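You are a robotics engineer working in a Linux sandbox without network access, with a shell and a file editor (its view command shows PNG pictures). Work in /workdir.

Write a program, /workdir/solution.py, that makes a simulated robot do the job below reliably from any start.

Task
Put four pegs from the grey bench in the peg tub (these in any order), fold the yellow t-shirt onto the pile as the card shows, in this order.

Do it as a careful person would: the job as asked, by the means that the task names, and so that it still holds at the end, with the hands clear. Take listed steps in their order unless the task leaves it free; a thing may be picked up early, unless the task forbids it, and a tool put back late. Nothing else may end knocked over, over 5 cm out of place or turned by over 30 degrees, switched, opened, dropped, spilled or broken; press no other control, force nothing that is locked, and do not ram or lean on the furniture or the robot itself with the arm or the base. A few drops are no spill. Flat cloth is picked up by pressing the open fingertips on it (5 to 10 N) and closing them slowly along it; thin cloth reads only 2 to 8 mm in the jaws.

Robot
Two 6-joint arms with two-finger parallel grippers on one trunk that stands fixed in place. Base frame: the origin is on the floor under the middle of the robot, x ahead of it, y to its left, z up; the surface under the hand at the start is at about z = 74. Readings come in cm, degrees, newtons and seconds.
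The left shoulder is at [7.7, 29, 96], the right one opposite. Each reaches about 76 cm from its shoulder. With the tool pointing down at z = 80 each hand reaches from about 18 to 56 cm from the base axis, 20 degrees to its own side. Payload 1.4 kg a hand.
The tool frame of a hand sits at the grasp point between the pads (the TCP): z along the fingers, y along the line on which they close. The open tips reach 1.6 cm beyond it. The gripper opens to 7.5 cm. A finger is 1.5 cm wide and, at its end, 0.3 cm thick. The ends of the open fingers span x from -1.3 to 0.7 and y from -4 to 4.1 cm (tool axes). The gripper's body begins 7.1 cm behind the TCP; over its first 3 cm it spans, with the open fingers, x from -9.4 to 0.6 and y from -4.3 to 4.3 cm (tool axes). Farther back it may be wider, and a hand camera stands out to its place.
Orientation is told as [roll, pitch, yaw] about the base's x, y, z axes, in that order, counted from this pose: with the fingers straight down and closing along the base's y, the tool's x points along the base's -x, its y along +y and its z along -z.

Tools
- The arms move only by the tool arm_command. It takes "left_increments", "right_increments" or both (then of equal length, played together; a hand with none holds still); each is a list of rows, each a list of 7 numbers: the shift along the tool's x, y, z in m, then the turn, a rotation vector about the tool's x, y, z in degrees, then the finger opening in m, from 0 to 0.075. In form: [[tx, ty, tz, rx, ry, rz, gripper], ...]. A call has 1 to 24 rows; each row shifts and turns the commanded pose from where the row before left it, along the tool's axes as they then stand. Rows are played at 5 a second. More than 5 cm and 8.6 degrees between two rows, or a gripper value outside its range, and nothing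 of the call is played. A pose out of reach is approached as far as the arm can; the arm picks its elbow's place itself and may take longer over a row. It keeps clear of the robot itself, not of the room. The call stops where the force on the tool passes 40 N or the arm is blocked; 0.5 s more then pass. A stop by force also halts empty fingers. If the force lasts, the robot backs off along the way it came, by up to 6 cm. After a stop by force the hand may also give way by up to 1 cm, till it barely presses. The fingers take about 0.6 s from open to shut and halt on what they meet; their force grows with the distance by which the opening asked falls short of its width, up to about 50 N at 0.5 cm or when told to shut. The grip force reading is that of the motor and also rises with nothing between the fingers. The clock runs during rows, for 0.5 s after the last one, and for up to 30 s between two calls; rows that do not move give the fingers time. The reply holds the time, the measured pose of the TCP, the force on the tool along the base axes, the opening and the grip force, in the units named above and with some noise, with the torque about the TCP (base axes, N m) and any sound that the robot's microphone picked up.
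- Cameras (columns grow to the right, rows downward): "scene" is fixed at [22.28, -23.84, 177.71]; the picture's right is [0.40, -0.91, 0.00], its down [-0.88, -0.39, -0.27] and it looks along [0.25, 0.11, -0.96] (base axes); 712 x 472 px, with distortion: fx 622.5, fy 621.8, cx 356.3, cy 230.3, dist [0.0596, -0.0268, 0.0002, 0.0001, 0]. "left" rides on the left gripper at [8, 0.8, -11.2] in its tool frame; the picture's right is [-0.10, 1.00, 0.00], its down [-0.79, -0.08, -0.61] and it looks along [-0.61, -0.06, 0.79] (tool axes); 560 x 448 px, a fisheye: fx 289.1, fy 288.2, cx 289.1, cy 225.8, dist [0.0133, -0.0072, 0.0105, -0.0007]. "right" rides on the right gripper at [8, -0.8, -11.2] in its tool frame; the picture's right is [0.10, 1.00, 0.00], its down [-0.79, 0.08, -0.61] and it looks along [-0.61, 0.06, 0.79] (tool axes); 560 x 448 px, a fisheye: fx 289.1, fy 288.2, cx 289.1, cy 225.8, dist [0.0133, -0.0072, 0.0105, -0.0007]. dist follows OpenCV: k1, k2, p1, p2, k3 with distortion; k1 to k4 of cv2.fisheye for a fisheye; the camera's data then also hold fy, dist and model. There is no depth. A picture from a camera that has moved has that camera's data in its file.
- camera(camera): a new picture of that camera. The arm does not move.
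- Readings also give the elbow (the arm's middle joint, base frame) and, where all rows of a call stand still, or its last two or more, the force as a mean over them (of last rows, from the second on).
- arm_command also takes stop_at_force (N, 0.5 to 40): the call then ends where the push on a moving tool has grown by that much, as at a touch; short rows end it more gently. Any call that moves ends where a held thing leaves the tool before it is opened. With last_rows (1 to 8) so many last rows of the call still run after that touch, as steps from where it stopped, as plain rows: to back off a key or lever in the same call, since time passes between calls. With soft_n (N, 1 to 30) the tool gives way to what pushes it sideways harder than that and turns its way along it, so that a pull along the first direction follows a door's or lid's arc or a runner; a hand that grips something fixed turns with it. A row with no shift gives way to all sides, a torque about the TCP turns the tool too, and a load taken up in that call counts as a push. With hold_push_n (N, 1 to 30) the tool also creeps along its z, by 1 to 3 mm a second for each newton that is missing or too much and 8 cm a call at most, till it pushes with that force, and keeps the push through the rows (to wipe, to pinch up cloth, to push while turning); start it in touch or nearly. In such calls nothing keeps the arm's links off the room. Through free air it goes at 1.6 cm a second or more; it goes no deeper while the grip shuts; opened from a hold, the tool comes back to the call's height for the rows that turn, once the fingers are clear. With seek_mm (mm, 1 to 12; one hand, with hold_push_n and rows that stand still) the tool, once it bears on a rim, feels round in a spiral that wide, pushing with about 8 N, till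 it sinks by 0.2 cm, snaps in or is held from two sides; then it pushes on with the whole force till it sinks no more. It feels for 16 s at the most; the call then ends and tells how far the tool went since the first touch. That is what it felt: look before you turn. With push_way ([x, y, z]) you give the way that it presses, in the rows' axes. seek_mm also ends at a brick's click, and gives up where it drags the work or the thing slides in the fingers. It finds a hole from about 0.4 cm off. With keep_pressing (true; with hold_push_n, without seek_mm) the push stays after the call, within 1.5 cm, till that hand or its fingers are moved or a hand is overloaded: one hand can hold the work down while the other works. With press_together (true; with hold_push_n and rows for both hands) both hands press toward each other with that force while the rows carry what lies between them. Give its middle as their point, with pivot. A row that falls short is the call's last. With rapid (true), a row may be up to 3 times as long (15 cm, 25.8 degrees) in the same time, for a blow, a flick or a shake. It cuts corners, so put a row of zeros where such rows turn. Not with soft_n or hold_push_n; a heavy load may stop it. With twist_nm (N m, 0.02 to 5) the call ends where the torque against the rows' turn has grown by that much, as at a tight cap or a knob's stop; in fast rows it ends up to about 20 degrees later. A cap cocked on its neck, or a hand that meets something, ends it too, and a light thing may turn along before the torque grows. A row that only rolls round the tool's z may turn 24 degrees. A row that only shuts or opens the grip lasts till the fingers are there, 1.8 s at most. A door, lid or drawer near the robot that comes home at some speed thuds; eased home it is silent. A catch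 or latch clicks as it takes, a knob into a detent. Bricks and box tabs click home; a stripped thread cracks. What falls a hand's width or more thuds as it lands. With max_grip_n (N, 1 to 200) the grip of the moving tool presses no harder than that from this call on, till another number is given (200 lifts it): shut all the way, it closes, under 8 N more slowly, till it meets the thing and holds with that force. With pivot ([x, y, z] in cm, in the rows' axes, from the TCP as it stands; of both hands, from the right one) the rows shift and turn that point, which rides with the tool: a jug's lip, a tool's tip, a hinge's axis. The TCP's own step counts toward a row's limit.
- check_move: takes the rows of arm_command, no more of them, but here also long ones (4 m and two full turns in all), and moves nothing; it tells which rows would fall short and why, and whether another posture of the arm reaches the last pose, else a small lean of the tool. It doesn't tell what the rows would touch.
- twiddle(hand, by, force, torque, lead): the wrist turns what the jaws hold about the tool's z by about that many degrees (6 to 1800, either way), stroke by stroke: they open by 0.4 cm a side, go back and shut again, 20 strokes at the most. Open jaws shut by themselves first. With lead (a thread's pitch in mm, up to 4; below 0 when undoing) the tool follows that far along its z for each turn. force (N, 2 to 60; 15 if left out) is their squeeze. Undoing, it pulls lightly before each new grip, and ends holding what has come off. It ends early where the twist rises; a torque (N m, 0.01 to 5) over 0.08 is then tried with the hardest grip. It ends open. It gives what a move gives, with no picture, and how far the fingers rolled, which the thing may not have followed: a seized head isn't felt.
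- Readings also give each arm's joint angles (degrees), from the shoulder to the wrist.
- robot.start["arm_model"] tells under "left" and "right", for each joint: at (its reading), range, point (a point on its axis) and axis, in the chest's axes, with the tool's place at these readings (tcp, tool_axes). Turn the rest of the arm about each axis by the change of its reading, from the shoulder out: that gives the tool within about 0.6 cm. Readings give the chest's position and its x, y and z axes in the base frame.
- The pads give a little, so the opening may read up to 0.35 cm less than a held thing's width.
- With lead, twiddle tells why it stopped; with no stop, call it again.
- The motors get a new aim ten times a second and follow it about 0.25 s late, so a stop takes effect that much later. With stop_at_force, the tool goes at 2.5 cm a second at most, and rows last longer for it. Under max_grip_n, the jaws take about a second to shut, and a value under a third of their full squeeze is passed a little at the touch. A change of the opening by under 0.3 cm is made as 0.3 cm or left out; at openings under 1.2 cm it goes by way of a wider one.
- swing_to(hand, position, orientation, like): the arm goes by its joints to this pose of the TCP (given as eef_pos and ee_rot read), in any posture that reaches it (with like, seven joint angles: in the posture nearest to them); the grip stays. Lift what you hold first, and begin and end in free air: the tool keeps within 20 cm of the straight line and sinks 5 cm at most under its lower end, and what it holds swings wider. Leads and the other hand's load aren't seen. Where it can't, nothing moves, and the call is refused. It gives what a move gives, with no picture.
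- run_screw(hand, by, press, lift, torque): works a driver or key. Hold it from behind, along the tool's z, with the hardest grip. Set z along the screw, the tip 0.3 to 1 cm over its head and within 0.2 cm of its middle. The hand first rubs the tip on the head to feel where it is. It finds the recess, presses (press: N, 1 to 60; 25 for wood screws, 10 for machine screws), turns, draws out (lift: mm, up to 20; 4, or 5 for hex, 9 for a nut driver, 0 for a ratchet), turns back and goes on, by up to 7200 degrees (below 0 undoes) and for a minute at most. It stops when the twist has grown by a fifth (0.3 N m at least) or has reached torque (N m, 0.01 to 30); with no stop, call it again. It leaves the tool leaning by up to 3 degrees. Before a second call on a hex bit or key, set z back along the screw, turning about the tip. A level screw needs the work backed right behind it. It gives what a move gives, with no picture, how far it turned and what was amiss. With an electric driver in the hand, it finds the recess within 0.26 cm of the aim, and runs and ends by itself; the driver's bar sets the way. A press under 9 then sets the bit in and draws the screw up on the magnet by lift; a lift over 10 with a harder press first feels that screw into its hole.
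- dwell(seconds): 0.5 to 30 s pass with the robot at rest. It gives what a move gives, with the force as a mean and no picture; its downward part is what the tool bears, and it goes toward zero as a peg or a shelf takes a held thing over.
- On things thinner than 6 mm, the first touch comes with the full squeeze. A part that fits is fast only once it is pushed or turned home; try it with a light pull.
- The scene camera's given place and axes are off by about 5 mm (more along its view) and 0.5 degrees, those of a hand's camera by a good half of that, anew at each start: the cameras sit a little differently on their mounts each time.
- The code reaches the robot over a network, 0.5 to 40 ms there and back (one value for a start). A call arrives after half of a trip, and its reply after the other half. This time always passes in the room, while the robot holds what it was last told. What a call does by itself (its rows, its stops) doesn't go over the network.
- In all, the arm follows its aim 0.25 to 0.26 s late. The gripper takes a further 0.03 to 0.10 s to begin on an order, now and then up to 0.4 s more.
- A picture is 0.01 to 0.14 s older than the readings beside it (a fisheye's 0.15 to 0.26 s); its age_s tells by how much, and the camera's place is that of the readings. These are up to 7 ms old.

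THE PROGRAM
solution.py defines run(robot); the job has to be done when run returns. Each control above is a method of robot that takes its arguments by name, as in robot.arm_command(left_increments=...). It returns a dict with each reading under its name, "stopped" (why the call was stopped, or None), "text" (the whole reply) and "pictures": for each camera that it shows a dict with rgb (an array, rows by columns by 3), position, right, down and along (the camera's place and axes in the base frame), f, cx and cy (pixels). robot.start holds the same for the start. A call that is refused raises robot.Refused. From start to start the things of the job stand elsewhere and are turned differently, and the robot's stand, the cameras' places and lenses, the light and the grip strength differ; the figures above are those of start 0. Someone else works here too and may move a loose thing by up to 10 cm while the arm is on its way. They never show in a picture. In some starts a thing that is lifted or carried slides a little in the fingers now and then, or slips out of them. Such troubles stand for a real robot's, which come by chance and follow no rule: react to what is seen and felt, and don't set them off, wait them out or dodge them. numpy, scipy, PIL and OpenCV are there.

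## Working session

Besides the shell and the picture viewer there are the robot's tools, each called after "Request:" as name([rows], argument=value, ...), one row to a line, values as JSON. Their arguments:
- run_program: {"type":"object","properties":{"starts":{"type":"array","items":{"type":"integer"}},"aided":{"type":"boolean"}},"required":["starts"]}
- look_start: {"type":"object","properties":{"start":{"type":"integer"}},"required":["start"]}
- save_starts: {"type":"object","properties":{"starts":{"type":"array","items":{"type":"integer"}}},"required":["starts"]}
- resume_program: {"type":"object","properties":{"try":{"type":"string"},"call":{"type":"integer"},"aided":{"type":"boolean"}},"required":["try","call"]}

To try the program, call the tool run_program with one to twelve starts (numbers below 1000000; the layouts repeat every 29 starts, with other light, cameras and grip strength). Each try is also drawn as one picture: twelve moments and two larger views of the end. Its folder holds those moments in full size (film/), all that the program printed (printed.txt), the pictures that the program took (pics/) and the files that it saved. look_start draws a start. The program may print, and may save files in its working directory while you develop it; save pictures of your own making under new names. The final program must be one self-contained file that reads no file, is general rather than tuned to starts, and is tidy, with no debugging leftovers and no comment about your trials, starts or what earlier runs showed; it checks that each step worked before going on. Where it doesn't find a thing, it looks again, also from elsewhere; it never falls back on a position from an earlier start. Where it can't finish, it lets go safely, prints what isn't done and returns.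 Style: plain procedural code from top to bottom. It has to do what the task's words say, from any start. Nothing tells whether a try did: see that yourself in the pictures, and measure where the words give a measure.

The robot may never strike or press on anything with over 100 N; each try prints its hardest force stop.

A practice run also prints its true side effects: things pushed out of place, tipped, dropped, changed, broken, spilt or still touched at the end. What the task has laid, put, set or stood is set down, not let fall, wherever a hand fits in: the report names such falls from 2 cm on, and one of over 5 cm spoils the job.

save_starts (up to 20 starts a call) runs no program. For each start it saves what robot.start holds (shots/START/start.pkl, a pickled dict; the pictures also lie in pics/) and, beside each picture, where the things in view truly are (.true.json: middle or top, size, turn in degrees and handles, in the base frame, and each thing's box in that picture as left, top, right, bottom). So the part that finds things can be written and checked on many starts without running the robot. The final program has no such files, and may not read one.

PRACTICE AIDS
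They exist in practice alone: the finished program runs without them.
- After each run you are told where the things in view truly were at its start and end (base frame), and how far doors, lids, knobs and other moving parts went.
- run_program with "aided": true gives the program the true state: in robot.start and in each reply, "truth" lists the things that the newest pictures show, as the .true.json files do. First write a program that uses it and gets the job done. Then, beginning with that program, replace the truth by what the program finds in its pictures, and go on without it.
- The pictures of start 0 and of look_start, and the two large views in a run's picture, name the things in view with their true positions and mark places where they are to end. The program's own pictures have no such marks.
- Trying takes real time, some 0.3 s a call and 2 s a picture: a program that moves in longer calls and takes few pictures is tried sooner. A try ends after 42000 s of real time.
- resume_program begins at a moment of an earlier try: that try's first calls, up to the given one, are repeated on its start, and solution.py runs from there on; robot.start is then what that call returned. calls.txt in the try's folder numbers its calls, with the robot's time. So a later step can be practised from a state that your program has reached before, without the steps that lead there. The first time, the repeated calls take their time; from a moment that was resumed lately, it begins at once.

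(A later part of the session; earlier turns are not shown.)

```bash
cd /workdir; cat src/b_sight.py src/c_bench.py
```

```text
# ---------------------------------------------------------------- seeing

def frame_of(picture):
    return np.stack([picture["right"], picture["down"], picture["along"]], 1)


def snapshot(hand):
    """A picture from a hand once it has come to rest, with the motor angles at which it was taken."""
    for _ in range(8):
        before = read_pose(hand)[0]
        state["reply"] = state["robot"].dwell(seconds=0.5)
        if norm(read_pose(hand)[0] - before) < 0.08:
            break
    reply = state["robot"].camera(camera=hand)
    state["truth"] = reply.get("truth")  #dev
    picture = reply["pictures"][hand]
    place, frame = state["mount"][hand]
    axes = frame_of(picture) @ frame.T
    motors = solve(hand, picture["position"] - axes @ place, axes, limited=False)
    hidden = SHUT_FINGERS if width(hand) < 1.2 else OPEN_FINGERS
    view = dict(picture, hand=hand, motors=motors, hidden=hidden, other=read_joints(OTHER[hand]))
    state.setdefault("views", []).append(dict(view, rgb=None, truth=state["truth"], ncall=CALLS[0]))  #dev
    return view


def lens(view):
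    """Where the camera truly was, and its axes."""
    hand = view["hand"]
    tcp, axes = pose_of(hand, view["motors"] + state["offsets"][hand])
    place, frame = state["mount"][hand]
    return tcp + axes @ place, axes @ frame @ turned(state["skew"][hand])


def pixels(view, points):
    place, frame = lens(view)
    local = (points - place) @ frame
    side = norm(local[..., :2]) + 1e-9
    angle = np.minimum(np.arctan2(side, local[..., 2]), 1.3)
    spread = angle * np.polyval([*view["dist"][::-1], 1], angle ** 2)
    return local[..., :2] * (spread / side)[..., None] * (view["f"], view["fy"]) + (view["cx"], view["cy"])


def clear_field(view):
    """The part of a picture that shows the room and not the robot."""
    clear = np.zeros(view["rgb"].shape[:2], np.uint8)
    cv2.circle(clear, (int(view["cx"]), int(view["cy"])), int(view["f"] * 1.04), 1, -1)
    cv2.fillPoly(clear, [view["hidden"]], 0)
    middles = balls(OTHER[view["hand"]], view["other"])
    for pixel, size in zip(pixels(view, middles), (BALL_RADII + 3) / norm(middles - lens(view)[0])):
        cv2.circle(clear, tuple(pixel.astype(int).tolist()), int(min(size, 1) * view["f"]), 0, -1)
    return cv2.erode(clear, np.ones((5, 5)), borderValue=0)


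def is_grey(colours):
    red, green, blue = np.moveaxis(colours, -1, 0)
    return (abs(red - blue) < 0.11) & (abs(red - green) < 0.075)


def top_view(view, z):
    """A picture laid on the grid at this height, and how well each cell is seen.

    The colours are logarithms, with the bench at zero. Highlights are stretched, as the camera clips them.
    """
    place = lens(view)[0]
    points = at(GRID, z)
    where = pixels(view, points).astype(np.float32)
    colours = cv2.remap(view["rgb"].astype(np.float32), where, None, cv2.INTER_LINEAR)
    colours = np.log(colours + 8 * np.maximum(colours - 244, 0) + 4)
    colours = cv2.GaussianBlur(colours, (0, 0), 0.6) - state["tint"][view["hand"]]
    over_plate = place + (points - place) * (place[2] - PLATE[2]) / (place[2] - z)
    seen = (cv2.remap(clear_field(view), where, None, cv2.INTER_NEAREST) > 0) & ~on_plate(over_plate)
    distance = norm(points - place)
    quality = seen * (place[2] - z) / distance * (30 / np.maximum(distance, 30)) ** 2
    grey = colours[is_grey(colours) & (quality > 0.15), 1]
    return colours - (np.percentile(grey, 40) if len(grey) else np.log(130)), quality


def mosaic(views, z):
    """One top view made of the best parts of several pictures."""
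    colours, quality = top_view(views[0], z)
    for view in views[1:]:
        more, better = top_view(view, z)
        colours = np.where((better > quality)[..., None], more, colours)
        quality = np.maximum(quality, better)
    return colours, quality


def coloured(colours, name):
    red, green, blue = np.moveaxis(colours, -1, 0)
    if name == "red":
        return (red - green > 0.7) & (red - blue > 0.7)
    if name == "yellow":
        return (green - blue > 0.5) & (red > green) & (red - green < 0.6)
    if name == "green":
        return (green - red > 0.25) & (green > blue - 0.05)
    if name == "wood":
        return (red - blue > 0.26) & (red - green < 0.5) & (red > -0.7)
    return is_grey(colours) & (abs(green) < 0.3)


def outline(mask):
    contours = cv2.findContours(mask.astype(np.uint8), cv2.RETR_EXTERNAL, cv2.CHAIN_APPROX_NONE)[0]
    columns, rows = max(contours, key=len)[:, 0].T
    return GRID[rows, columns]


def covered(corners):
    """The cells inside the convex outline of these points."""
    rows, columns = cell(corners)
    hull = cv2.convexHull(np.stack([columns, rows], 1).astype(np.int32))
    return cv2.fillPoly(np.zeros(GRID_X.shape, np.uint8), [hull], 1) > 0


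def box_of(mask):
    """Middle, heading of the long side, length and breadth of the smallest rectangle round a mask."""
    middle, sides, angle = cv2.minAreaRect(outline(mask).astype(np.float32))
    return vec(*middle), angle + 90 * (sides[1] > sides[0]), max(sides) + CELL, min(sides) + CELL


def rim_of(mask, near=0.5, far=2.0):
    """The cells just round a mask."""
    return depth(mask).clip(-far, -near) == depth(mask)


def whole(mask, quality):
    return quality[rim_of(mask, 0, 0.6)].min() > 0.05


def find_tub(view):
    """The middle of the red tub, if this picture shows all of it."""
    colours, quality = top_view(view, TUB_SEEN)
    for patch in patches(closed(coloured(colours, "red") & (quality > 0), 3), 55)[:1]:
        inside = depth(covered(outline(patch)))
        if 4.3 < inside.max() < 7 and whole(patch, quality):
            return GRID[inside > inside.max() - 0.3].mean(0)


def find_sail(view, z=PILE_SEEN):
    """The top shirt of the pile and the middle of the white sail printed on it, if this picture shows the sail."""
    colours, quality = top_view(view, z)
    for patch in patches(coloured(colours, "green") & (quality > 0), 120):
        top = opened(ndimage.binary_fill_holes(closed(patch, 2.5)), 1)
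        sail = (depth(top) > 0.5) & (colours[..., 0] > 0.1) & (abs(colours[..., 0] - colours[..., 2]) < 0.2)
        if top.sum() * CELL ** 2 < 600 and 18 < sail.sum() * CELL ** 2 < 65 and whole(closed(sail, 1), quality):
            return top, GRID[sail].mean(0)


def slab_of(points):
    """Middle and heading of a patch, and how far its length and breadth are off a peg's."""
    spreads, ways = np.linalg.eigh(np.cov(points.T))
    return points.mean(0), heading(ways[:, 1]), abs(np.sqrt(12 * spreads) - (2.0, 7.9))


def find_pegs(view, pairs=False):
    """Middle and heading of each peg that lies on the bench in this picture: by itself, or else against another."""
    colours, quality = top_view(view, PEG_SEEN)
    pegs = []
    cloth = depth(state["shirt"] if pairs else opened(coloured(colours, "yellow"), 1.2)) > -0.5
    for patch in patches(closed(coloured(colours, "wood") & ~cloth & (quality > 0), 0.4), 26 if pairs else 6):
        if patch.sum() * CELL ** 2 > (55 if pairs else 26) or not whole(patch, quality):
            continue
        points = GRID[patch]
        slabs = [slab_of(points)]
        if pairs:
            along = points @ unit(np.arange(0, 180, 10)).T
            halves = [half for share in (44, 50, 56) for half in (along > np.percentile(along, share, axis=0)).T]
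            slabs = min(([slab_of(points[half]), slab_of(points[~half])] for half in halves),
                        key=lambda pair: norm(np.r_[pair[0][2], pair[1][2]]))
        bare = (is_grey(colours) | cloth & (not pairs))[rim_of(patch)].mean()
        if bare > (0.75 if pairs else 0.55) and all((off < (1.3, 1.6)).all() for _, _, off in slabs):
            pegs += [(middle, angle) for middle, angle, _ in slabs]
    return pegs


def viewpoint(hand, target, height, roll=0.0, least_tilt=0.0):
    """A posture with the TCP at this height whose camera has the target in its clear field."""
    facing = bearing(hand, target)
    axes = tool(facing + roll, np.arange(least_tilt, 71, 5.0), facing)
    sight, place = axes @ vec(-0.2, 0, 0.98), axes @ state["mount"][hand][0]
    joints = solve(hand, at(target, BENCH) - sight * (BENCH - height - place[:, 2:]) / sight[:, 2:] - place, axes)
    joints = joints[leeway(hand, joints) > 2]
    return joints[0] if len(joints) else None


def look_from(hand, joints):
    travel({hand: joints}, opening=0, rest=2)
    return snapshot(hand)


# ---------------------------------------------------------------- getting to know the bench and the arms

def learn_tint(views):
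    """Take the bench round the tub and the shirt for grey."""
    found = []
    for view in views:
        colours, quality = top_view(view, BENCH)
        for patch in patches((coloured(colours, "red") | coloured(colours, "yellow")) & (quality > 0.12), 50):
            found.append(np.median(colours[rim_of(patch, 2, 8) & (quality > 0)], 0))
    found = [tint - tint[1] for tint in found if abs(tint - tint[1]).max() < 0.27]
    if found:
        state["tint"][views[0]["hand"]] += np.median(found, 0)
    return bool(found)


def sight_lines(views):
    """Match the pegs, the tub and the sail between pictures: their places, and each picture's rays to them."""
    sightings = []
    for view in views:
        tub, sail = find_tub(view), find_sail(view)
        points = [at(middle, PEG_SEEN) for middle, _ in find_pegs(view)]
        points += [] if tub is None else [at(tub, TUB_SEEN)]
        sightings.append((view, np.reshape(points, (-1, 3)), None if sail is None else at(sail[1], PILE_SEEN)))
    sails = [sail for _, _, sail in sightings if sail is not None]
    counts = np.array([len(points) for _, points, _ in sightings])
    if (counts > 1).sum() < 4 or not sails:
        raise Trouble("the pegs, the tub and the pile were not seen well enough")
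    marks = sightings[np.where(counts > 5, 0, counts).argmax()][1]
    lines = []
    for view, points, sail in sightings:
        matches = [] if sail is None else [(sail, len(marks))]
        if len(points) > 1:
            shifts = (marks[:, None] - points).reshape(-1, 3) * (1, 1, 0)
            misses = norm((marks[:, None] - points - shifts[:, None, None]) * (1, 1, 9))
            misses = misses[(misses.min(1).clip(0, 3).sum(1) + 0.1 * norm(shifts)).argmin()]
            matches += [(point, miss.argmin()) for point, miss in zip(points, misses.T) if miss.min() < 2.5]
        if matches:
            place, frame = lens(view)
            lines.append((view, (np.array([m[0] for m in matches]) - place) @ frame, [m[1] for m in matches]))
    return np.vstack([marks, np.median(sails, 0)]), lines


def calibrate(views):
    """Find the errors of the joints and cameras that make all pictures agree; give the sail's place."""
    marks, lines = sight_lines(views)
    blur = np.where(marks[:, 2] == TUB_SEEN, 0.018, 0.008)
    usual = np.r_[0, TUCKED]

    def misfit(guess):
        for hand, errors in zip(HANDS, guess[:18].reshape(2, 9)):
            state["offsets"][hand], state["skew"][hand] = errors[:6].copy(), errors[6:].copy()
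        places = guess[18:].reshape(-1, 3)
        misses = [guess[:18] / np.tile([2.5] * 6 + [0.5, 0.2, 0.2], 2),
                  (places - marks)[:, 2] / np.where(marks[:, 2] == PEG_SEEN, 0.02, 0.5)]
        misses += [(pose_of(hand, usual + state["offsets"][hand])[0] - pose_of(hand, usual)[0]) / 0.7 for hand in HANDS]
        for view, rays, which in lines:
            place, frame = lens(view)
            rays = rays @ frame.T
            miss = place + rays * (places[which, 2:] - place[2]) / rays[:, 2:] - places[which]
            miss = miss[:, :2] / (blur[which] * norm(rays) ** 2 / -rays[:, 2])[:, None]
            misses.append((miss / (1 + norm(miss)[:, None] ** 2 / 6) ** 0.4).ravel())
        return np.concatenate(misses)

    fit = optimize.least_squares(misfit, np.r_[np.zeros(18), marks.ravel()], max_nfev=40)
    log("calibrated", len(lines), np.median(abs(misfit(fit.x))), fit.x[:18], fit.x[-3:])  #dev
    misfit(fit.x)
    return fit.x[-3:]


def learn_bench(views):
    """Map where the bench is, and how high the card stands on it."""
    colours, quality = mosaic(views, BENCH)
    bare = (coloured(colours, "bench") | coloured(colours, "yellow")) & (quality > 0.02)
    bare = patches(closed(opened(closed(bare, 0.3), 1.5), 3), 1000)
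    if not bare:
        raise Trouble("the bench was not made out")
    state["card"] = np.zeros(GRID_X.shape)
    printed = is_grey(colours) & (abs(colours[..., 1]) > 0.3) & (quality > 0.02) & (norm(GRID) > 45)
    shirts = closed(opened(coloured(colours, "yellow") | coloured(colours, "green"), 2.5), 3)
    for card in patches(closed(opened(closed(printed & (depth(shirts) < -1.5), 2.5), 3), 8), 300)[:1]:
        inward = heading(GRID[card].mean(0)) + np.arange(-25, 46)
        front = np.percentile(GRID[card][::5] @ unit(inward).T, 0.5, axis=0) + np.arange(-1, 8, CELL)[:, None]
        feet = placed(np.stack(choices(0, np.arange(-90, 90)), 1), front[..., None] * unit(inward), inward)
        behind, before = (card[cell(feet + side * unit(inward)[:, None])].sum(-1) for side in (0.6, -0.6))
        row, column = np.unravel_index((behind - before).argmax(), front.shape)
        behind = GRID @ unit(inward[column]) - front[row, column]
        state["card"] = np.clip(CARD_SLOPE * behind, 0, 28) * (depth(card) > -2)
    state["bench"] = ndimage.binary_fill_holes(bare[0]) & (state["card"] == 0)


def find_pile(view):
    """Middle and collar's heading, length and breadth of the pile's top shirt, if this picture shows its full size."""
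    found = find_sail(view, state["pile_top"])
    if found:
        middle, angle, length, breadth = box_of(found[0])
        log("pile", middle, angle, length, breadth)  #dev
        if 20 < length < 23.5 and 16.6 < breadth < 19.5:
            return np.r_[middle, wrap(angle + 180 * ((found[1] - middle) @ unit(angle) > 0)), length, breadth]


def map_things():
    """Bring the maps of heights and of the bench's free places up to date."""
    middle, (angle, length, breadth) = state["pile"][:2], state["pile"][2:]
    along, across = (abs((GRID - middle) @ unit(angle + turn)) for turn in (0, 90))
    pile = (along < length / 2 + 1) & (across < breadth / 2 + 1)
    tub = norm(GRID - state["tub"]) < TUB_RADIUS + 0.5
    set_heights(BENCH + np.max([state["card"], pile * (state["pile_top"] - BENCH), tub * TUB_HEIGHT,
                                state["shirt"] * state["heap"]], 0))
    state["free_of_tub"] = depth(state["bench"] & ~pile)
    state["free"] = depth(state["bench"] & ~pile & ~tub)
    state["obstacles"] = -depth(pile | (state["card"] > 0))


def sweep(hand, facings):
    """Pictures of the bench from a near and a far place in each of these directions."""
    park(OTHER[hand])
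    stands = [solve(hand, at(BASE[hand][:2] + far * unit(facing), z), tool(facing, tilt))
              for facing in facings for far, z, tilt in ((25, 103, 6), (46, 101, 20))]
    return [look_from(hand, joints) for joints in stands if leeway(hand, joints) > 0]


def views_of(hand, target, stands):
    """Pictures of a place, taken one at a time from each (height, roll, tilt) that the hand can take."""
    park(OTHER[hand])
    for stand in stands:
        joints = viewpoint(hand, target, *stand)
        if joints is not None:
            yield look_from(hand, joints)


def nearest_hand(xy):
    return min(HANDS, key=lambda hand: norm(xy - BASE[hand][:2]))


def seek(hand, find, place, what):
    """Look at a place, from elsewhere if need be, till this finder sees its thing."""
    for view in views_of(hand, place, ((96, 0, 0), (104, 0, 0), (98, 50, 0), (98, -50, 0), (112, 0, 20))):
        found = find(view)
        if found is not None:
            return found
    raise Trouble(f"{what} was not found")


def sails_in(views):
    return [found[1] for found in map(find_sail, views) if found]


def get_to_know():
    """Survey the bench, calibrate the arms, find the tub, the pile and the shirt; give the pictures taken."""
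    views = []
    for hand, facings, more in (("right", (-50, -5, 40), (70,)), ("left", (5, -40), (45, -70))):
        seen = sweep(hand, facings)
        if not learn_tint(seen):
            seen += sweep(hand, more)
            if not learn_tint(seen):
                raise Trouble("the bench was not found")
        views += seen
    sails = sails_in(views)
    if not sails or min(sail[0] for sail in sails) < 25:
        views += sweep("right", (-90,))
        sails = sails_in(views)
    pegs = [middle for view in views for middle, _ in find_pegs(view)]
    if not sails or not pegs:
        raise Trouble("the pile and the pegs were not both found")

    stands = ((100, 0, 0), (90, 70, 0), (100, 50, 15), (108, 0, 30), (100, -50, 15), (90, -70, 0), (88, 0, 20))
    close = []
    for hand in HANDS:
        close += views_of(hand, np.median(pegs, 0), stands)
        learn_tint([view for view in views + close if view["hand"] == hand])
    over_pile = list(views_of(nearest_hand(sails[0]), np.median(sails, 0), stands))
    sail = calibrate(views + close + over_pile)
    learn_bench(views)

    colours, quality = mosaic(views, BENCH + 2)
    near_bench = (depth(closed(state["bench"], 12)) > 0) & (state["card"] == 0) & (quality > 0.05)
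    tub, shirt = (patches(coloured(colours, name) & near_bench, 50) for name in ("red", "yellow"))
    if not tub or not shirt:
        raise Trouble("the tub and the shirt were not both found")
    place = GRID[tub[0]].mean(0)
    state["bench"] |= (depth(tub[0]) > -4) & (state["card"] == 0)
    state.update(shirt=shirt[0], heap=6, pile_top=sail[2])
    piles = [pile for pile in map(find_pile, over_pile) if pile is not None]
    state["pile"] = np.median(piles, 0) if piles else seek(nearest_hand(sail[:2]), find_pile, sail[:2], "the pile")
    state["tub"] = seek(nearest_hand(place), find_tub, place, "the tub")
    map_things()
    return views + close
```

```bash
cd /workdir; cat src/d_pegs.py; cat dev/hooks.py; cat dev/r2.py; cat dev/maps.py
```

```text
# ---------------------------------------------------------------- the pegs and their tub

def drop_ways(hand, held, axes, yaw, count, shift=(0, 1.1), solver=tilted):
    """Postures over the tub and in it that lay the peg level, for grips with the TCP this far from under the peg."""
    facing = bearing(hand, state["tub"])
    spot = at(placed(vec(shift) * (1, (-1) ** count), state["tub"], facing)[0], BENCH + (1.7 if count else 0.8))
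    spin = turned(UP * (facing - yaw)[..., None])
    tcp = spot + (spin @ held[..., None])[..., 0]
    return np.stack([solver(hand, tcp + height * UP, spin @ axes) for height in (5, 0)], -2)


def grip_places(pegs):
    """The three best places for the pads on the first of these pegs, clear of the others, and their costs."""
    (peg, angle), *others = pegs
    shift, aside = choices((0, 1.3, -1.3, 2.4, -2.4), (0, 0.7, -0.7))
    pads = placed(np.stack([shift, aside], 1), peg, angle)
    cost = 6 * abs(shift) + 15 * abs(aside)
    tips = placed(np.stack(choices((-0.7, 0.7), (-2, 2)), 1), pads, angle)
    for other in others:
        spine = placed(np.stack(choices(np.linspace(-3.2, 3.2, 9), 0), 1), *other)
        cost += 40 * short_of(norm(tips[:, :, None] - spine).min((1, 2)), 1.6)
    best = np.argsort(cost)[:3]
    return pads[best], cost[best]


def plan_peg(hand, pegs, count):
    """The cost of the best grip on the first peg, postures over and at it, the opening, and the grip for drop_ways."""
    peg, angle = pegs[0]
    flip, twist, lean, side, which = choices((0, 180), (0, 15, -15, 30, -30, 45, -45), np.arange(-48, 49, 4),
                                             (0, 10, -10, 20, -20), range(3))
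    pads, cost = (values[which.astype(int)] for values in grip_places(pegs))
    yaw = angle + flip + twist
    axes = turned(at(unit(yaw), 0) * side[:, None]) @ tool(yaw, lean)
    opening = PEG_OPENING + 0.05 * abs(twist)
    tcp = at(pads - axes[:, :2, 2], BENCH + 0.3 + tip_drop(axes, opening))
    held = tcp - at(peg + ((pads - peg) @ unit(angle + 90))[:, None] * unit(angle + 90), BENCH)
    ways = np.concatenate([np.stack([solve(hand, tcp + height * UP, axes) for height in (4, 0)], 1),
                           drop_ways(hand, held, axes, yaw, count, solver=solve)], 1)
    on_cloth = np.max([depth(state["shirt"])[cell(pads + way * unit(yaw + 90))] for way in (-2, 2)], 0)
    cost += 0.6 * abs(twist) + 0.3 * abs(lean) + 1.2 * abs(side) + 10 * np.clip(on_cloth + 1, 0, 2)
    cost += 15 * short_of(headroom(hand, ways).min(1), 0.5) + 0.5 * short_of(ways[..., 2], 45).max(1)
    best = np.nan_to_num(cost, nan=np.inf).argmin()
    return np.nan_to_num(cost[best], nan=np.inf), ways[best, :2], opening[best], (held[best], axes[best], yaw[best])


def pegs_near(place):
    """A finder for the peg that lies at a place, followed by the others in view."""
    def find(view):
        pegs = sorted(find_pegs(view) + find_pegs(view, pairs=True), key=lambda peg: norm(peg[0] - place))
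        return pegs if pegs and norm(pegs[0][0] - place) < 3 else None
    return find


def stow_peg(peg, count):
    """Take the peg that was seen here and lay it in the tub, which holds so many already."""
    hand = min(HANDS, key=lambda hand: plan_peg(hand, [peg], count)[0] - 20 * (hand == state.get("peg_hand")))
    state["peg_hand"] = hand
    pegs = seek(hand, pegs_near(peg[0]), peg[0], "a peg")
    cost, (over, down), opening, held = plan_peg(hand, pegs, count)
    log("peg", hand, *pegs[0], cost, [t["centre"] for t in true("peg") if norm(t["centre"][:2] - peg[0]) < 3])  #dev
    if cost > 190:
        raise Trouble("a peg is out of reach")
    travel({hand: over}, opening=opening)
    move({hand: [down]}, step=2, rest=1)
    grip([hand], 0)
    if width(hand) < 1.0:
        grip([hand], opening)
        press({hand: shifted(hand, down, -1.1 * UP)}, 0.9)
        down = shifted(hand, aim_joints(hand), UP)
        move({hand: [down]})
        grip([hand], 0)
    log("took", width(hand), lag(hand))  #dev
    if not 1.0 < width(hand) < 3.6:
        raise Trouble("a peg was missed")
    move({hand: [over]})
    try:
        state["tub"] = seek(hand, find_tub, state["tub"], "the tub")
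        log("tub", state["tub"], width(hand), [t["centre"] for t in true("peg tub")])  #dev
        map_things()
        above, inside = drop_ways(hand, *held, count)
        if width(hand) < 1.0 or np.isnan([above, inside]).any():
            raise Trouble("a peg could not be brought to the tub")
        travel({hand: above})
    except Trouble:
        if width(hand) > 1.0:
            travel({hand: over})
            move({hand: [down]}, step=2)
        raise
    for shift in ((0, -1.1), (-1.2, 0), (1.2, 0), (0, 2.2), None):
        move({hand: [inside]}, step=2, rest=2)
        log("drop", lag(hand))  #dev
        if lag(hand)[2] < 1.2 or shift is None:
            break
        ways = drop_ways(hand, *held, count, shift)
        if not np.isnan(ways).any():
            move({hand: [above]}, {hand: ways[:1]})
            above, inside = ways
    grip([hand], width(hand) + 0.9, rest=1)
    move({hand: [above]}, step=3)


def loose_pegs(views, pairs):
    """The pegs that these pictures show on the bench, those seen most often first."""
    seen = [peg for view in views for peg in find_pegs(view, pairs) if state["free_of_tub"][cell(peg[0])] > -1]
    pegs = []
    while seen:
        groups = [[other for other in seen if norm(other[0] - peg[0]) < 2] for peg in seen]
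        best = max(range(len(seen)), key=lambda k: len(groups[k]))
        if len(groups[best]) > 1:
            pegs.append(seen[best])
        seen = [peg for peg in seen if norm(peg[0] - seen[best][0]) >= 2]
    return pegs


def stow_pegs(views):
    """Put the pegs in the tub, and look again till none is left on the bench."""
    count = 0
    for again in range(6):
        pegs = loose_pegs(views, pairs=False)
        if count < PEGS and not pegs:
            pegs = loose_pegs(views, pairs=True)
        log("pegs", count, *[peg[0] for peg in pegs])  #dev
        if count >= PEGS and not pegs:
            return
        count = min(count, max(PEGS - len(pegs), 0))
        for peg in pegs:
            try:
                stow_peg(peg, count)
                count += 1
            except Trouble as trouble:
                log("trouble", trouble)  #dev
                let_go()
        tub = state["tub"]
        views = sweep("left", (25, -10, -45)) + sweep("right", (50, 15, -20) if again % 2 else (35, 0))
        views += views_of(nearest_hand(tub), tub, ((100, 0, 0), (100, 60, 0)))
    raise Trouble("not all four pegs are in the tub")


def plan_slide(hand, goal):
    """Postures that hold the tub by its rim on its way to this place: on the bench, just off it, and over it."""
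    round_by, flip, side, lean = choices(np.arange(0, 360, 15), (90, -90), (0, 10, 20), np.arange(-48, 49, 6))
    axes = turned(at(unit(round_by + 90), 0) * side[:, None]) @ tool(round_by + flip, lean)
    rim = at((TUB_RADIUS - 0.3) * unit(round_by), BENCH + TUB_HEIGHT - 1.2) - 0.5 * axes[..., 2]
    tcp = at(np.linspace(state["tub"], goal, 5), 0) + rim[:, None]
    ways = np.stack([solve(hand, tcp + height * UP, axes[:, None]) for height in (0, 0.7, 5)], 1)
    able = ~np.isnan(ways).any((1, 2, 3))
    cost = (0.5 * abs(lean) + abs(side - 6) + np.clip(40 - ways[..., 2], 0, None).max((1, 2)))[able]
    cost[headroom(hand, ways[able]).min((1, 2)) < 0.3] = np.inf
    return ways[able][cost.argmin()] if np.isfinite(cost).any() else None


def slide_tub(goals, costs):
    """Take the tub by its rim to the cheapest of these places that it can go to."""
    room = np.minimum(state["free_of_tub"], -depth(state["shirt"]))[cell(np.linspace(state["tub"], goals, 12, axis=1))]
    clear = room.min(1) > min(room[0, 0], TUB_RADIUS + 1) - 1
    options = [(costs[k] + 0.1 * far, hand, goals[k]) for k in np.flatnonzero(clear) for hand in HANDS
               for far in [max(norm(place - BASE[hand][:2]) for place in (goals[k], state["tub"]))] if far < 71]
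    for _, hand, goal in sorted(options, key=lambda option: option[0])[:40]:
        if plan_slide(hand, goal) is not None:
            state["tub"] = seek(hand, find_tub, state["tub"], "the tub")
            ways = plan_slide(hand, goal)
            if ways is not None:
                break
    else:
        raise Trouble("the tub has no free way")
    down, carried, over = ways
    travel({hand: over[0]}, opening=3.2)
    move({hand: down[:1]}, step=2, rest=1)
    grip([hand], 0, rest=2, max_grip_n=20)
    log("rim", hand, width(hand), state["tub"], goal, down[0])  #dev
    try:
        move({hand: carried[:1]}, {hand: carried[1:]}, {hand: [(down[-1] + carried[-1]) / 2]}, step=2.5, rest=1)
    finally:
        grip([hand], 2, rest=1, max_grip_n=200)
        state["tub"] = state["tub"] + (aim_point(hand) - pose_of(hand, down[0])[0])[:2]
        rise([hand], 6)
        map_things()
        state["tub"] = seek(hand, find_tub, state["tub"], "the tub")
        map_things()


def clear_tub_from(area):
    """Set the tub aside, away from the pile, if it stands near this area."""
    away = -depth(area)
    far = np.min([norm(GRID - BASE[hand][:2]) for hand in HANDS], 0)
    cost = 0.1 * norm(GRID - state["home"]) - 0.15 * norm(GRID - state["pile"][:2]) - np.minimum(away, 20)
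    cost += np.clip(far - 60, 0, None) + np.clip(28 - far, 0, None)
    goals = GRID[::8, ::8][state["free_of_tub"][::8, ::8] > TUB_RADIUS + 2]
    for _ in range(2):
        better = goals[cost[cell(goals)] < cost[cell(state["tub"])] - 3]
        if away[cell(state["tub"])] > TUB_RADIUS + 7 or not len(better):
            return
        try:
            slide_tub(better, cost[cell(better)])
        except Trouble as trouble:
            log("trouble", trouble)  #dev
            return


def put_tub_back():
    goals = np.vstack([state["home"], GRID[::8, ::8][state["free_of_tub"][::8, ::8] > TUB_RADIUS + 1]])
    for attempt in range(5):
        state["tub"] = seek(nearest_hand(state["tub"]), find_tub, state["tub"], "the tub")
        off = norm(state["tub"] - state["home"])
        if off < 2.5 + 0.5 * attempt:
            return
        better = goals[norm(goals - state["home"]) < off - 1]
        slide_tub(better, norm(better - state["home"]))
    raise Trouble("the tub is not back in its place")


import time, pickle, zlib, traceback
T0 = time.time()
CALLS = [0]
LIMIT = 4500


def log(*a):
    with open('log.txt', 'a') as f:
        print(f"{CALLS[0]}:{state['reply'].get('time', 0):.0f}/{time.time()-T0:.0f}", *[str(np.round(x, 1).tolist()).replace(', ', ',') if isinstance(x, (np.ndarray, np.floating, float)) else x for x in a], file=f)


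def true(name):
    return [t for t in state.get('truth') or state['reply'].get('truth') or [] if t['name'] == name]


def keep(colours):
    state['kept'] = n = state.get('kept', 0) + 1
    t = (true('yellow t-shirt') or [{}])[0]
    log('seen', n, 'area', int(state['shirt'].sum() * CELL ** 2), t.get('lies_open'), t.get('top_z'))
    with open(f'top{n:02d}.pkl', 'wb') as f:
        f.write(zlib.compress(pickle.dumps((np.clip(np.exp(colours) * 130, 0, 255).astype(np.uint8), state['shirt'], t, CALLS[0]))))


def checkpoint(name):
    log('checkpoint', name)
    with open(f'ck_{name}.pkl', 'wb') as f:
        f.write(zlib.compress(pickle.dumps({k: (v.astype(np.float16) if k == 'card' else v) for k, v in state.items() if k not in ('robot', 'reply', 'views', 'heights', 'free', 'free_of_tub', 'obstacles')})))


class Counted:
    def __init__(s, robot): s.r = robot; s.start = robot.start; s.Refused = robot.Refused
    def __getattr__(s, name):
        def call(**k):
            CALLS[0] += 1
            if time.time() - T0 > LIMIT: raise TimeoutError
            return getattr(s.r, name)(**k)
        return call


def tell(tag):
    log(tag, *[(n[7:11], np.round(t['centre'], 1).tolist(), t.get('yaw'), t.get('top_z'), t.get('corners')) for n in ('folded green t-shirt', 'folded blue t-shirt', 'yellow t-shirt') for t in true(n)])
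from maps import *
import off
QUIET[0]=1; ims=[]
ks=[int(a) for a in sys.argv[1:]] or range(29)
for k in ks:
    layout(k); state['pile_home']=state['pile'].copy(); im=picture(k); out=[k]; t=time.time()
    state['spread']=hem,collar=plan_spread(); out+=[hem.round().tolist(),collar,'brink',brink_from(hem,collar)]
    poly(im,placed(np.array([(0,15.5),(27,15.5),(26,19),(34,23),(43.5,5),(43.5,-5),(34,-23),(26,-19),(27,-15.5),(0,-15.5)]),hem,collar),(255,255,0))
    def slide(goals,costs):
        room = np.minimum(state["free_of_tub"], -depth(state["shirt"]))[cell(np.linspace(state["tub"], goals, 12, axis=1))]
        clear = room.min(1) > min(room[0, 0], TUB_RADIUS + 1) - 1
        options = [(costs[k] + 0.1 * far, hand, goals[k]) for k in np.flatnonzero(clear) for hand in HANDS for far in [max(norm(place - BASE[hand][:2]) for place in (goals[k], state["tub"]))] if far < 71]
        for _, hand, goal in sorted(options, key=lambda option: option[0])[:40]:
            if plan_slide(hand, goal) is not None: state['tub']=goal; map_things(); return
        raise Trouble('no way')
    off.slide_tub=slide
    clear_tub_from(work_area(hem,collar))
    cv2.circle(im,tuple(px(state['tub']).tolist()),22,(255,0,0),4); state['heap']=0; map_things()
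    try:
        m,tr=plan_lay(46); P=hold_points(m,tr,46); poly(im,np.array([P['left'][-1,:2],P['right'][-1,:2],m[-1,:2]+33*unit(tr)]),(255,0,255))
        for h,trl in (('left',90),('right',-90)):
            p=plan_strip(h,trl+np.arange(-30,31,5.)); poly(im,p[[0,-1],:2],(0,0,255),False)
        m,tr=plan_hem_lay(); P=hold_points(m,tr,26); out+=['hemlay',gap({h:postures(h,P[h],0*P[h][:,0]+wrap(tr,180),-.7) for h in HANDS}).min().round(),m[2].round().tolist()]
        draw=np.clip(max(24.5-(hem+38.4*unit(collar))[0], LENGTH-4-brink_from(hem,collar)),0,9); out+=['draw',draw.round(1)]
        fold=hem+(20-draw)*unit(collar); state['shirt']=covered(placed(rect(22,19)+(11,0),fold,collar))
        if plan_turn(fold,collar,BENCH,state['pile']): out+=['no dock']
        else:
            d,a=plan_dock(fold,collar); out+=[d.round().tolist(),a]; poly(im,placed(rect(21,17.3),d,a),(0,255,0))
    except Trouble as e: out+=[e]
    print(*out,round(time.time()-t),flush=True); ims.append(im[30:450,60:])
pickle.dump(dict(zip(ks,ims)),open(f'/workdir/tmp/r2_{ks[0]}.pkl','wb'))
from off import *
def layout(k,name='known'):
    st=87+k
    run=[r for r in ('029','028','027') if os.path.exists(f'/workdir/runs/{r}_start{st}/ck_{name}.pkl')][0]
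    load_ck(run,st,name)
    f=f'/workdir/tmp/card{k}.pkl'
    if not os.path.exists(f):
        import off
        c,q=[a.astype(np.float32) for a in pickle.load(open(f'/workdir/tmp/mos{k}.pkl','rb'))]
        real=off.mosaic; off.mosaic=lambda v,z:(c,q); old=state['bench']; learn_bench(None); off.mosaic=real
        pickle.dump((state['card'].astype(np.float16),(state['bench']|old)&(state['card']==0)),open(f,'wb'))
    card,state['bench']=pickle.load(open(f,'rb')); state['card']=card.astype(float); state['home']=state['tub']; map_things()
def picture(k):
    im=np.zeros(GRID_X.shape+(3,),np.uint8); im[state['bench']]=110; im[state['card']>0]=220; im[state['shirt']]=(200,160,40)
    im[(state['obstacles']<0)&(state['card']==0)]=(40,140,80); im[norm(GRID-state['tub'])<TUB_RADIUS]=(200,30,30); im[on_plate(GRID)]=(30,30,90)
    for h in HANDS: im[abs(norm(GRID-BASE[h][:2])-64)<.25]=(0,255,255)
    cv2.putText(im,str(k),(120,90),0,1.6,(255,255,255),3)
    return im
def poly(im,P,col,closed=True): cv2.polylines(im,[px(P)],closed,col,3)
def rect(a,b): return np.array([[a,b],[a,-b],[-a,-b],[-a,b]])/2
if __name__=='__main__':
    ims=[]
    for k in range(29):
        layout(k); ims.append(picture(k)[30:450,60:])
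    save(ims,5,scale=.52)
```

```bash
cd /workdir; sed -n 1,300p src/e_cloth.py
```

```text
# ---------------------------------------------------------------- handling cloth

def see_shirt(z=BENCH + 0.4):
    """Look till the whole shirt has been seen; keep its top view and give its colours."""
    views, targets = [], [GRID[state["shirt"]].mean(0)]
    ground = (depth(state["bench"]) > -1.5) | (depth(closed(state["bench"], 15)) > 0) & (state["card"] < 5)
    for attempt in range(5):
        stands = ((110, 0, 0), (102, 0, 0), (102, 50, 0), (102, -50, 0))
        views += itertools.islice(views_of(nearest_hand(targets[-1]), targets[-1], stands), 1)
        found = []
        if views:
            colours, quality = mosaic(views, z)
            found = patches(closed(coloured(colours, "yellow") & ground & (quality > 0), 0.4), 60)
        if not found:
            views += sweep("left", (5, -40)) + sweep("right", (-50, -5, 40))
            continue
        unseen = [GRID[patch].mean(0) for patch in patches(rim_of(found[0], 0, 1.5) & ground & (quality < 0.22), 0.5)]
        unseen = [place for place in unseen if norm(place - targets).min() > 4]
        if not unseen:
            break
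        targets.append(unseen[0])
    if not found:
        raise Trouble("the shirt is not on the bench")
    printed = (depth(found[0]) > -4) & ground & (colours[..., 2] - colours[..., 0] > 0.3) & (state["obstacles"] > 2)
    state["shirt"] = opened(ndimage.binary_fill_holes(found[0] | closed(printed | found[0], 0.6)), 0.4)
    state["shirt"] = patches(state["shirt"], 0)[0]
    keep(colours)  #dev
    return colours


def corners_of(mask):
    """The convex corners of a mask: their places, the headings that lead into them, and their angles."""
    edge = ndimage.gaussian_filter1d(outline(mask), 1.5, axis=0, mode="wrap")
    before, after = (np.roll(edge, shift, 0) - edge for shift in (10, -10))
    angle = abs(wrap(heading(before) - heading(after)))
    angle[~mask[cell(edge + (before + after) / 2)]] = 180
    sharp = (angle == ndimage.minimum_filter1d(angle, 25, mode="wrap")) & (angle < 140)
    return edge[sharp], heading(before + after)[sharp], angle[sharp]


def pinch_options(hand, spot, yaw, fussy, period):
    """Costs and postures (over and on the cloth) of the pinches with level fingertips at a spot, the cheapest first.

    They close across about this yaw; with a period of 360 it also matters which finger is on which side.
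    """
    turn, lean = choices(np.arange(-180, 180, 10), np.arange(-45, 53, 3))
    axes = tool(yaw + turn, lean)
    tcp = at(spot - 1.6 * axes[:, :2, 2], BENCH + tip_drop(axes, PINCH))
    ways = np.stack([solve(hand, tcp + height * UP, axes) for height in (3.5, -PRESS)], 1)
    cost = 0.05 * abs(ways[:, 1, 5]) + 0.5 * abs(lean) + 0.5 * np.clip(35 - ways[:, 0, 2], 0, None)
    cost += fussy * abs(wrap(turn, period))
    able = np.flatnonzero((headroom(hand, ways).min(1) > -0.5) & (fussy * abs(wrap(turn, period)) < 46))
    order = able[np.argsort(cost[able])]
    return cost[order], ways[order]


def level_yaw(hand, joints):
    return heading(pose_of(hand, joints)[1][:, 1]) - 90


def plan_pinches(spots, yaws, fussy=0.3, period=180):
    """Postures of the best pinches for these hands at their spots; None if there are none."""
    options = {hand: pinch_options(hand, spots[hand], yaws[hand], fussy, period) for hand in spots}
    if not all(len(costs) for costs, _ in options.values()):
        return None
    if len(spots) == 1:
        return {hand: ways[0] for hand, (_, ways) in options.items()}
    costs = options["left"][0][:, None] + options["right"][0]
    order = np.argsort(costs, None)[:12000]
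    for some in np.array_split(order, len(order) // 600 + 1):
        ways = {hand: options[hand][1][k] for hand, k in zip(HANDS, np.unravel_index(some, costs.shape))}
        apart = gap(ways).min(1) > 3
        if apart.any():
            return {hand: ways[hand][apart.argmax()] for hand in HANDS}


def shifted(hand, joints, shift):
    """These postures with the TCP shifted, where the arm can do that."""
    tcp, axes = pose_of(hand, joints)
    moved = tilted(hand, tcp + shift, axes)
    return np.where(np.isnan(moved), joints, moved)


def seen_shift(hand, spot, z):
    """How far this hand sees the shirt's outline round a spot off from where the top view has it."""
    colours, quality = top_view(snapshot(hand), z)
    near = (norm(GRID - spot) < 9) & (depth(quality > 0.1) > 0.5)
    edge = GRID[near & (abs(depth(closed(coloured(colours, "yellow"), 0.4))) < 0.2)]
    shifts = np.stack(choices(*[np.arange(-2, 2.1, CELL)] * 2), 1)
    misfit = abs(depth(state["shirt"])[cell(edge - shifts[:, None])]).clip(0, 1.5).sum(1)
    return shifts[(misfit / max(len(edge), 30) + 0.08 * norm(shifts)).argmin()]


def approach(plans, opening, z=BENCH + 0.5):
    """Bring the hands over their pinches and let each check its place by its own camera; give the shifts found."""
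    high = {hand: shifted(hand, plans[hand][0], 6 * UP) for hand in plans}
    if len(plans) == 2 and gap(high) < 2.5:
        high = {hand: plans[hand][0] for hand in plans}
    travel(high, opening=0)
    shifts = {hand: at(seen_shift(hand, pose_of(hand, plans[hand][1])[0][:2], z), 0) for hand in plans}
    log("shifts", *shifts.values())  #dev
    for hand in plans:
        plans[hand] = shifted(hand, plans[hand], shifts[hand])
    move({hand: [plans[hand][0]] for hand in plans}, opening=opening, rest=1)
    return shifts


def press(goals, deep=PRESS):
    """Go down to these postures, and trim them till the fingertips bear on the cloth as hard as they should."""
    move({hand: [goals[hand]] for hand in goals}, step=2, rest=1)
    for _ in range(3):
        off = {hand: lag(hand)[2] - deep for hand in goals}
        log("press", *[lag(hand) for hand in goals])  #dev
        if max(map(abs, off.values())) < 0.35:
            return
        move({hand: [shifted(hand, aim_joints(hand), UP * np.clip(off[hand], -0.7, 0.7))] for hand in goals}, rest=1)


def pinch(plans, opening=PINCH):
    """Press the open fingertips on the cloth and close them, harder and again where they come up empty."""
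    empty = list(plans)
    for attempt in range(3):
        press({hand: plans[hand][1] for hand in empty}, PRESS + 0.3 * attempt)
        grip(empty, 0)
        log("shut", *[round(width(hand), 2) for hand in plans])  #dev
        empty = [hand for hand in plans if not holds(hand)]
        if not empty:
            return
        move({hand: [plans[hand][0]] for hand in empty}, opening=opening + 0.7 * (attempt + 1))
    raise Trouble("the cloth could not be pinched")


def release(hands, opening=PINCH):
    grip(hands, opening, rest=1)
    rise(hands, 6)


def yaw_of(hand):
    """The yaw of a hand, as postures takes it."""
    joints = aim_joints(hand)
    tcp, axes = pose_of(hand, joints)
    facing = bearing(hand, tcp)
    tilt = np.degrees(np.arctan2(axes[:2, 2] @ unit(facing), -axes[2, 2]))
    return heading(axes[:, 1] @ tool(facing, tilt) @ DOWN) + facing - 90


def carry(paths, yaws, step=4.6, rest=0):
    """Take the hands along these lists of points, in step, turning them evenly to these yaws."""
    ways = {}
    for hand, path in paths.items():
        facing = bearing(hand, path)
        first = wrap(yaw_of(hand) - bearing(hand, aim_point(hand)))
        rolls = np.linspace(first, np.clip(wrap(yaws[hand] - facing[-1]), -105, 105), len(path) + 1)[1:]
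        ways[hand] = postures(hand, path, facing + rolls)
        for share, margin in ((1, -0.7), (0.5, -0.7), (0, -0.7), (0, -2)):
            others = postures(hand, path, facing + rolls * share, margin)
            ways[hand] = np.where(np.isnan(ways[hand]), others, ways[hand])
    both = {hand: ways.get(hand, aim_joints(hand)) for hand in HANDS}
    if gap(both).min() < -1:
        log("carry", gap(both), *[np.c_[paths[h], ways[h]] for h in paths])  #dev
        raise Trouble("the hands cannot take the cloth that way")
    move(ways, step=step, rest=rest)
    if not all(map(holds, paths)):
        raise Trouble("the cloth slipped")


def strain(hand, points):
    """How hard it is for a hand to work at these places on the bench: zero where it is easy."""
    far = norm(points - BASE[hand][:2])
    near_robot = np.clip(25 - points[..., 0], 0, None) * (abs(points[..., 1]) < 60)
    return 0.1 * np.clip(far - 56, 0, None) ** 2 + 3 * np.clip(far - 67, 0, None) + 0.3 * near_robot ** 2


def short_of(room, margin):
    return np.clip(margin - room, 0, None)


def sampled(headings, count=6000):
    """Places on the bench, spread evenly, each with one of these headings."""
    draw = np.random.default_rng(0)
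    places = GRID[(state["free_of_tub"] > 1) & (norm(GRID) < 85)]
    return places[draw.integers(len(places), size=count)], draw.choice(headings, count)


def lay_path(end, trail, run, height):
    """Points from this high and this far toward the trailing heading down to the end of a lay."""
    shares = np.linspace(1, 0, 7)
    return at(end[..., None, :] + (run * unit(trail))[..., None, :] * shares[:, None], BENCH + 2.3 + height * shares)


def best_lay(paths, cost):
    """Of the lays with these paths for the hands, the index of the cheapest that the arms can follow."""
    order = np.argsort(cost)
    for some in np.array_split(order[:1200], 8):
        ways = {hand: postures(hand, paths[hand][some], bearing(hand, paths[hand][some])) for hand in paths}
        able = np.all([~np.isnan(way).any((1, 2)) for way in ways.values()], 0)
        if len(ways) == 2:
            able &= gap(ways).min(1) > 2
        if able.any():
            return some[able.argmax()]
    raise Trouble("there is no room to lay the shirt out")


def hold_points(middles, trail, span):
    """Where the left and the right hand are, this far apart across the trailing heading, round these middles."""
    across = at(unit(90 + wrap(trail, 180)), 0)[..., None, :] * span / 2
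    return {"left": middles + across, "right": middles - across}


def lift_to(points, yaws):
    """Lift the cloth, upward first and then over, till the hands are at these points."""
    shares = np.linspace(0, 1, 7)[1:, None] ** vec(1.6, 1.6, 0.9)
    carry({hand: aim_point(hand) + (points[hand] - aim_point(hand)) * shares for hand in points}, yaws)


def stretch():
    """Draw the hands apart till the cloth between them is taut; give the span that it has."""
    for _ in range(16):
        across = aim_point("left") - aim_point("right")
        way = across / norm(across)
        held_back = (lag("right") - lag("left")) @ way
        log("span", norm(across), held_back)  #dev
        if held_back > 1.7 or norm(across) > 56:
            break
        carry({hand: (aim_point(hand) + way * side)[None] for hand, side in zip(HANDS, (1.5, -1.5))},
              {hand: yaw_of(hand) for hand in HANDS}, rest=1)
    return norm(across) - held_back - 0.5


def plan_strip(hand, trails):
    """A path for one hand that lays what hangs from it as a strip toward one of these headings, both ends in reach."""
    end, trail = sampled(trails)
    strip = placed(np.stack(choices(np.linspace(0, 48, 7), (-5, 5)), 1), end, trail)
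    tips = end, end + 46 * unit(trail)
    room = state["free"][cell(strip)]
    cost = short_of(room, 5).sum(1) - 0.05 * np.minimum(room.min(1), 12) + 0.03 * abs(wrap(trail - 90, 180))
    cost += np.min([strain("left", left) + strain("right", right) for left, right in (tips, tips[::-1])], 0)
    paths = lay_path(end, trail, 52, 53)
    best = best_lay({hand: paths}, cost)
    log("strip", hand, end[best], trail[best], cost[best])  #dev
    return paths[best]


def lay_strip(hand, path):
    lift_to({hand: path[0]}, {hand: bearing(hand, path[0])})
    carry({hand: path[1:]}, {hand: bearing(hand, path[-1])})
    release([hand])
    state.update(shirt=norm(GRID - path[4, :2]) < 5, held=path[-1:, :2])


def let_go():
    """Free the hands: lay down what hangs from them, open them and lift them clear."""
    for _ in range(4):
        hanging = [hand for hand in HANDS if holds(hand) and aim_point(hand)[2] > BENCH + 4][-1:]
        try:
            for hand in HANDS:
                if hand not in hanging and (holds(hand) or aim_point(hand)[2] < BENCH + 8):
                    release([hand], max(width(hand), 2.5))
            for hand in hanging:
                park(OTHER[hand])
                lay_strip(hand, plan_strip(hand, ALL_ROUND))
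            return
        except Trouble as trouble:
            log("trouble letting go", trouble)  #dev
            continue


# ---------------------------------------------------------------- spreading the shirt

def plan_spread():
    """Where to spread the shirt for folding: the middle of its hem and the heading of its collar."""
    hem, collar = sampled(np.arange(150, 231, 2.5), 60000)

    def points(*marks):
        return placed(vec(*marks, *(vec(*marks) * (1, -1))), hem, collar)

    body, sleeves, neck = points((0, 0), (0, 15.5), (14, 15.5)), points((26, 18), (33, 19)), points((LENGTH, 6))
    cost = 3 * short_of(state["free_of_tub"][cell(np.concatenate([body, sleeves], 1))], 2).sum(1)
    cost += 0.4 * short_of(state["free_of_tub"][cell(neck)], 2).sum(1) + 0.25 * abs(collar - 180)
    cost += short_of(state["free_of_tub"][cell(placed(vec((-3, -25), (10, -26)), hem, collar))].max(1), TUB_RADIUS + 2)
    cost += 0.5 * short_of(state["obstacles"][cell(points((26, 22), (34, 24)))], 4).sum(1)
    cost += 2 * short_of(sleeves[:, 1::2, 0], 22).sum(1) + 0.3 * short_of(neck[..., 0], 21).sum(1)
    for hand, corner in zip(HANDS[::-1], np.swapaxes(points((1.4, 6)), 0, 1)):
        far = norm(corner - BASE[hand][:2])
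        cost += 0.015 * short_of(-far, -56) ** 2 + 3 * short_of(-far, -66)
    best = cost.argmin()
    log("spread at", hem[best], collar[best], cost[best])  #dev
    return hem[best], collar[best]


def work_area(hem, collar):
    """The cells that a shirt spread here covers, and those between it and the pile."""
    shirt = placed(vec((0, -16), (0, 16), (26, -18), (34, -25), (LENGTH, -20), (LENGTH, 30)), hem, collar)
    return covered(np.vstack([shirt, placed(vec((14, 0), (-14, 0)), state["pile"][:2], state["pile"][2])]))


def brink_from(place, way):
    """How far the bench goes on from this place toward this heading."""
    return np.argmin(depth(state["bench"])[cell(place + np.arange(0, 70, 0.5)[:, None] * unit(way))] > 0) / 2
```

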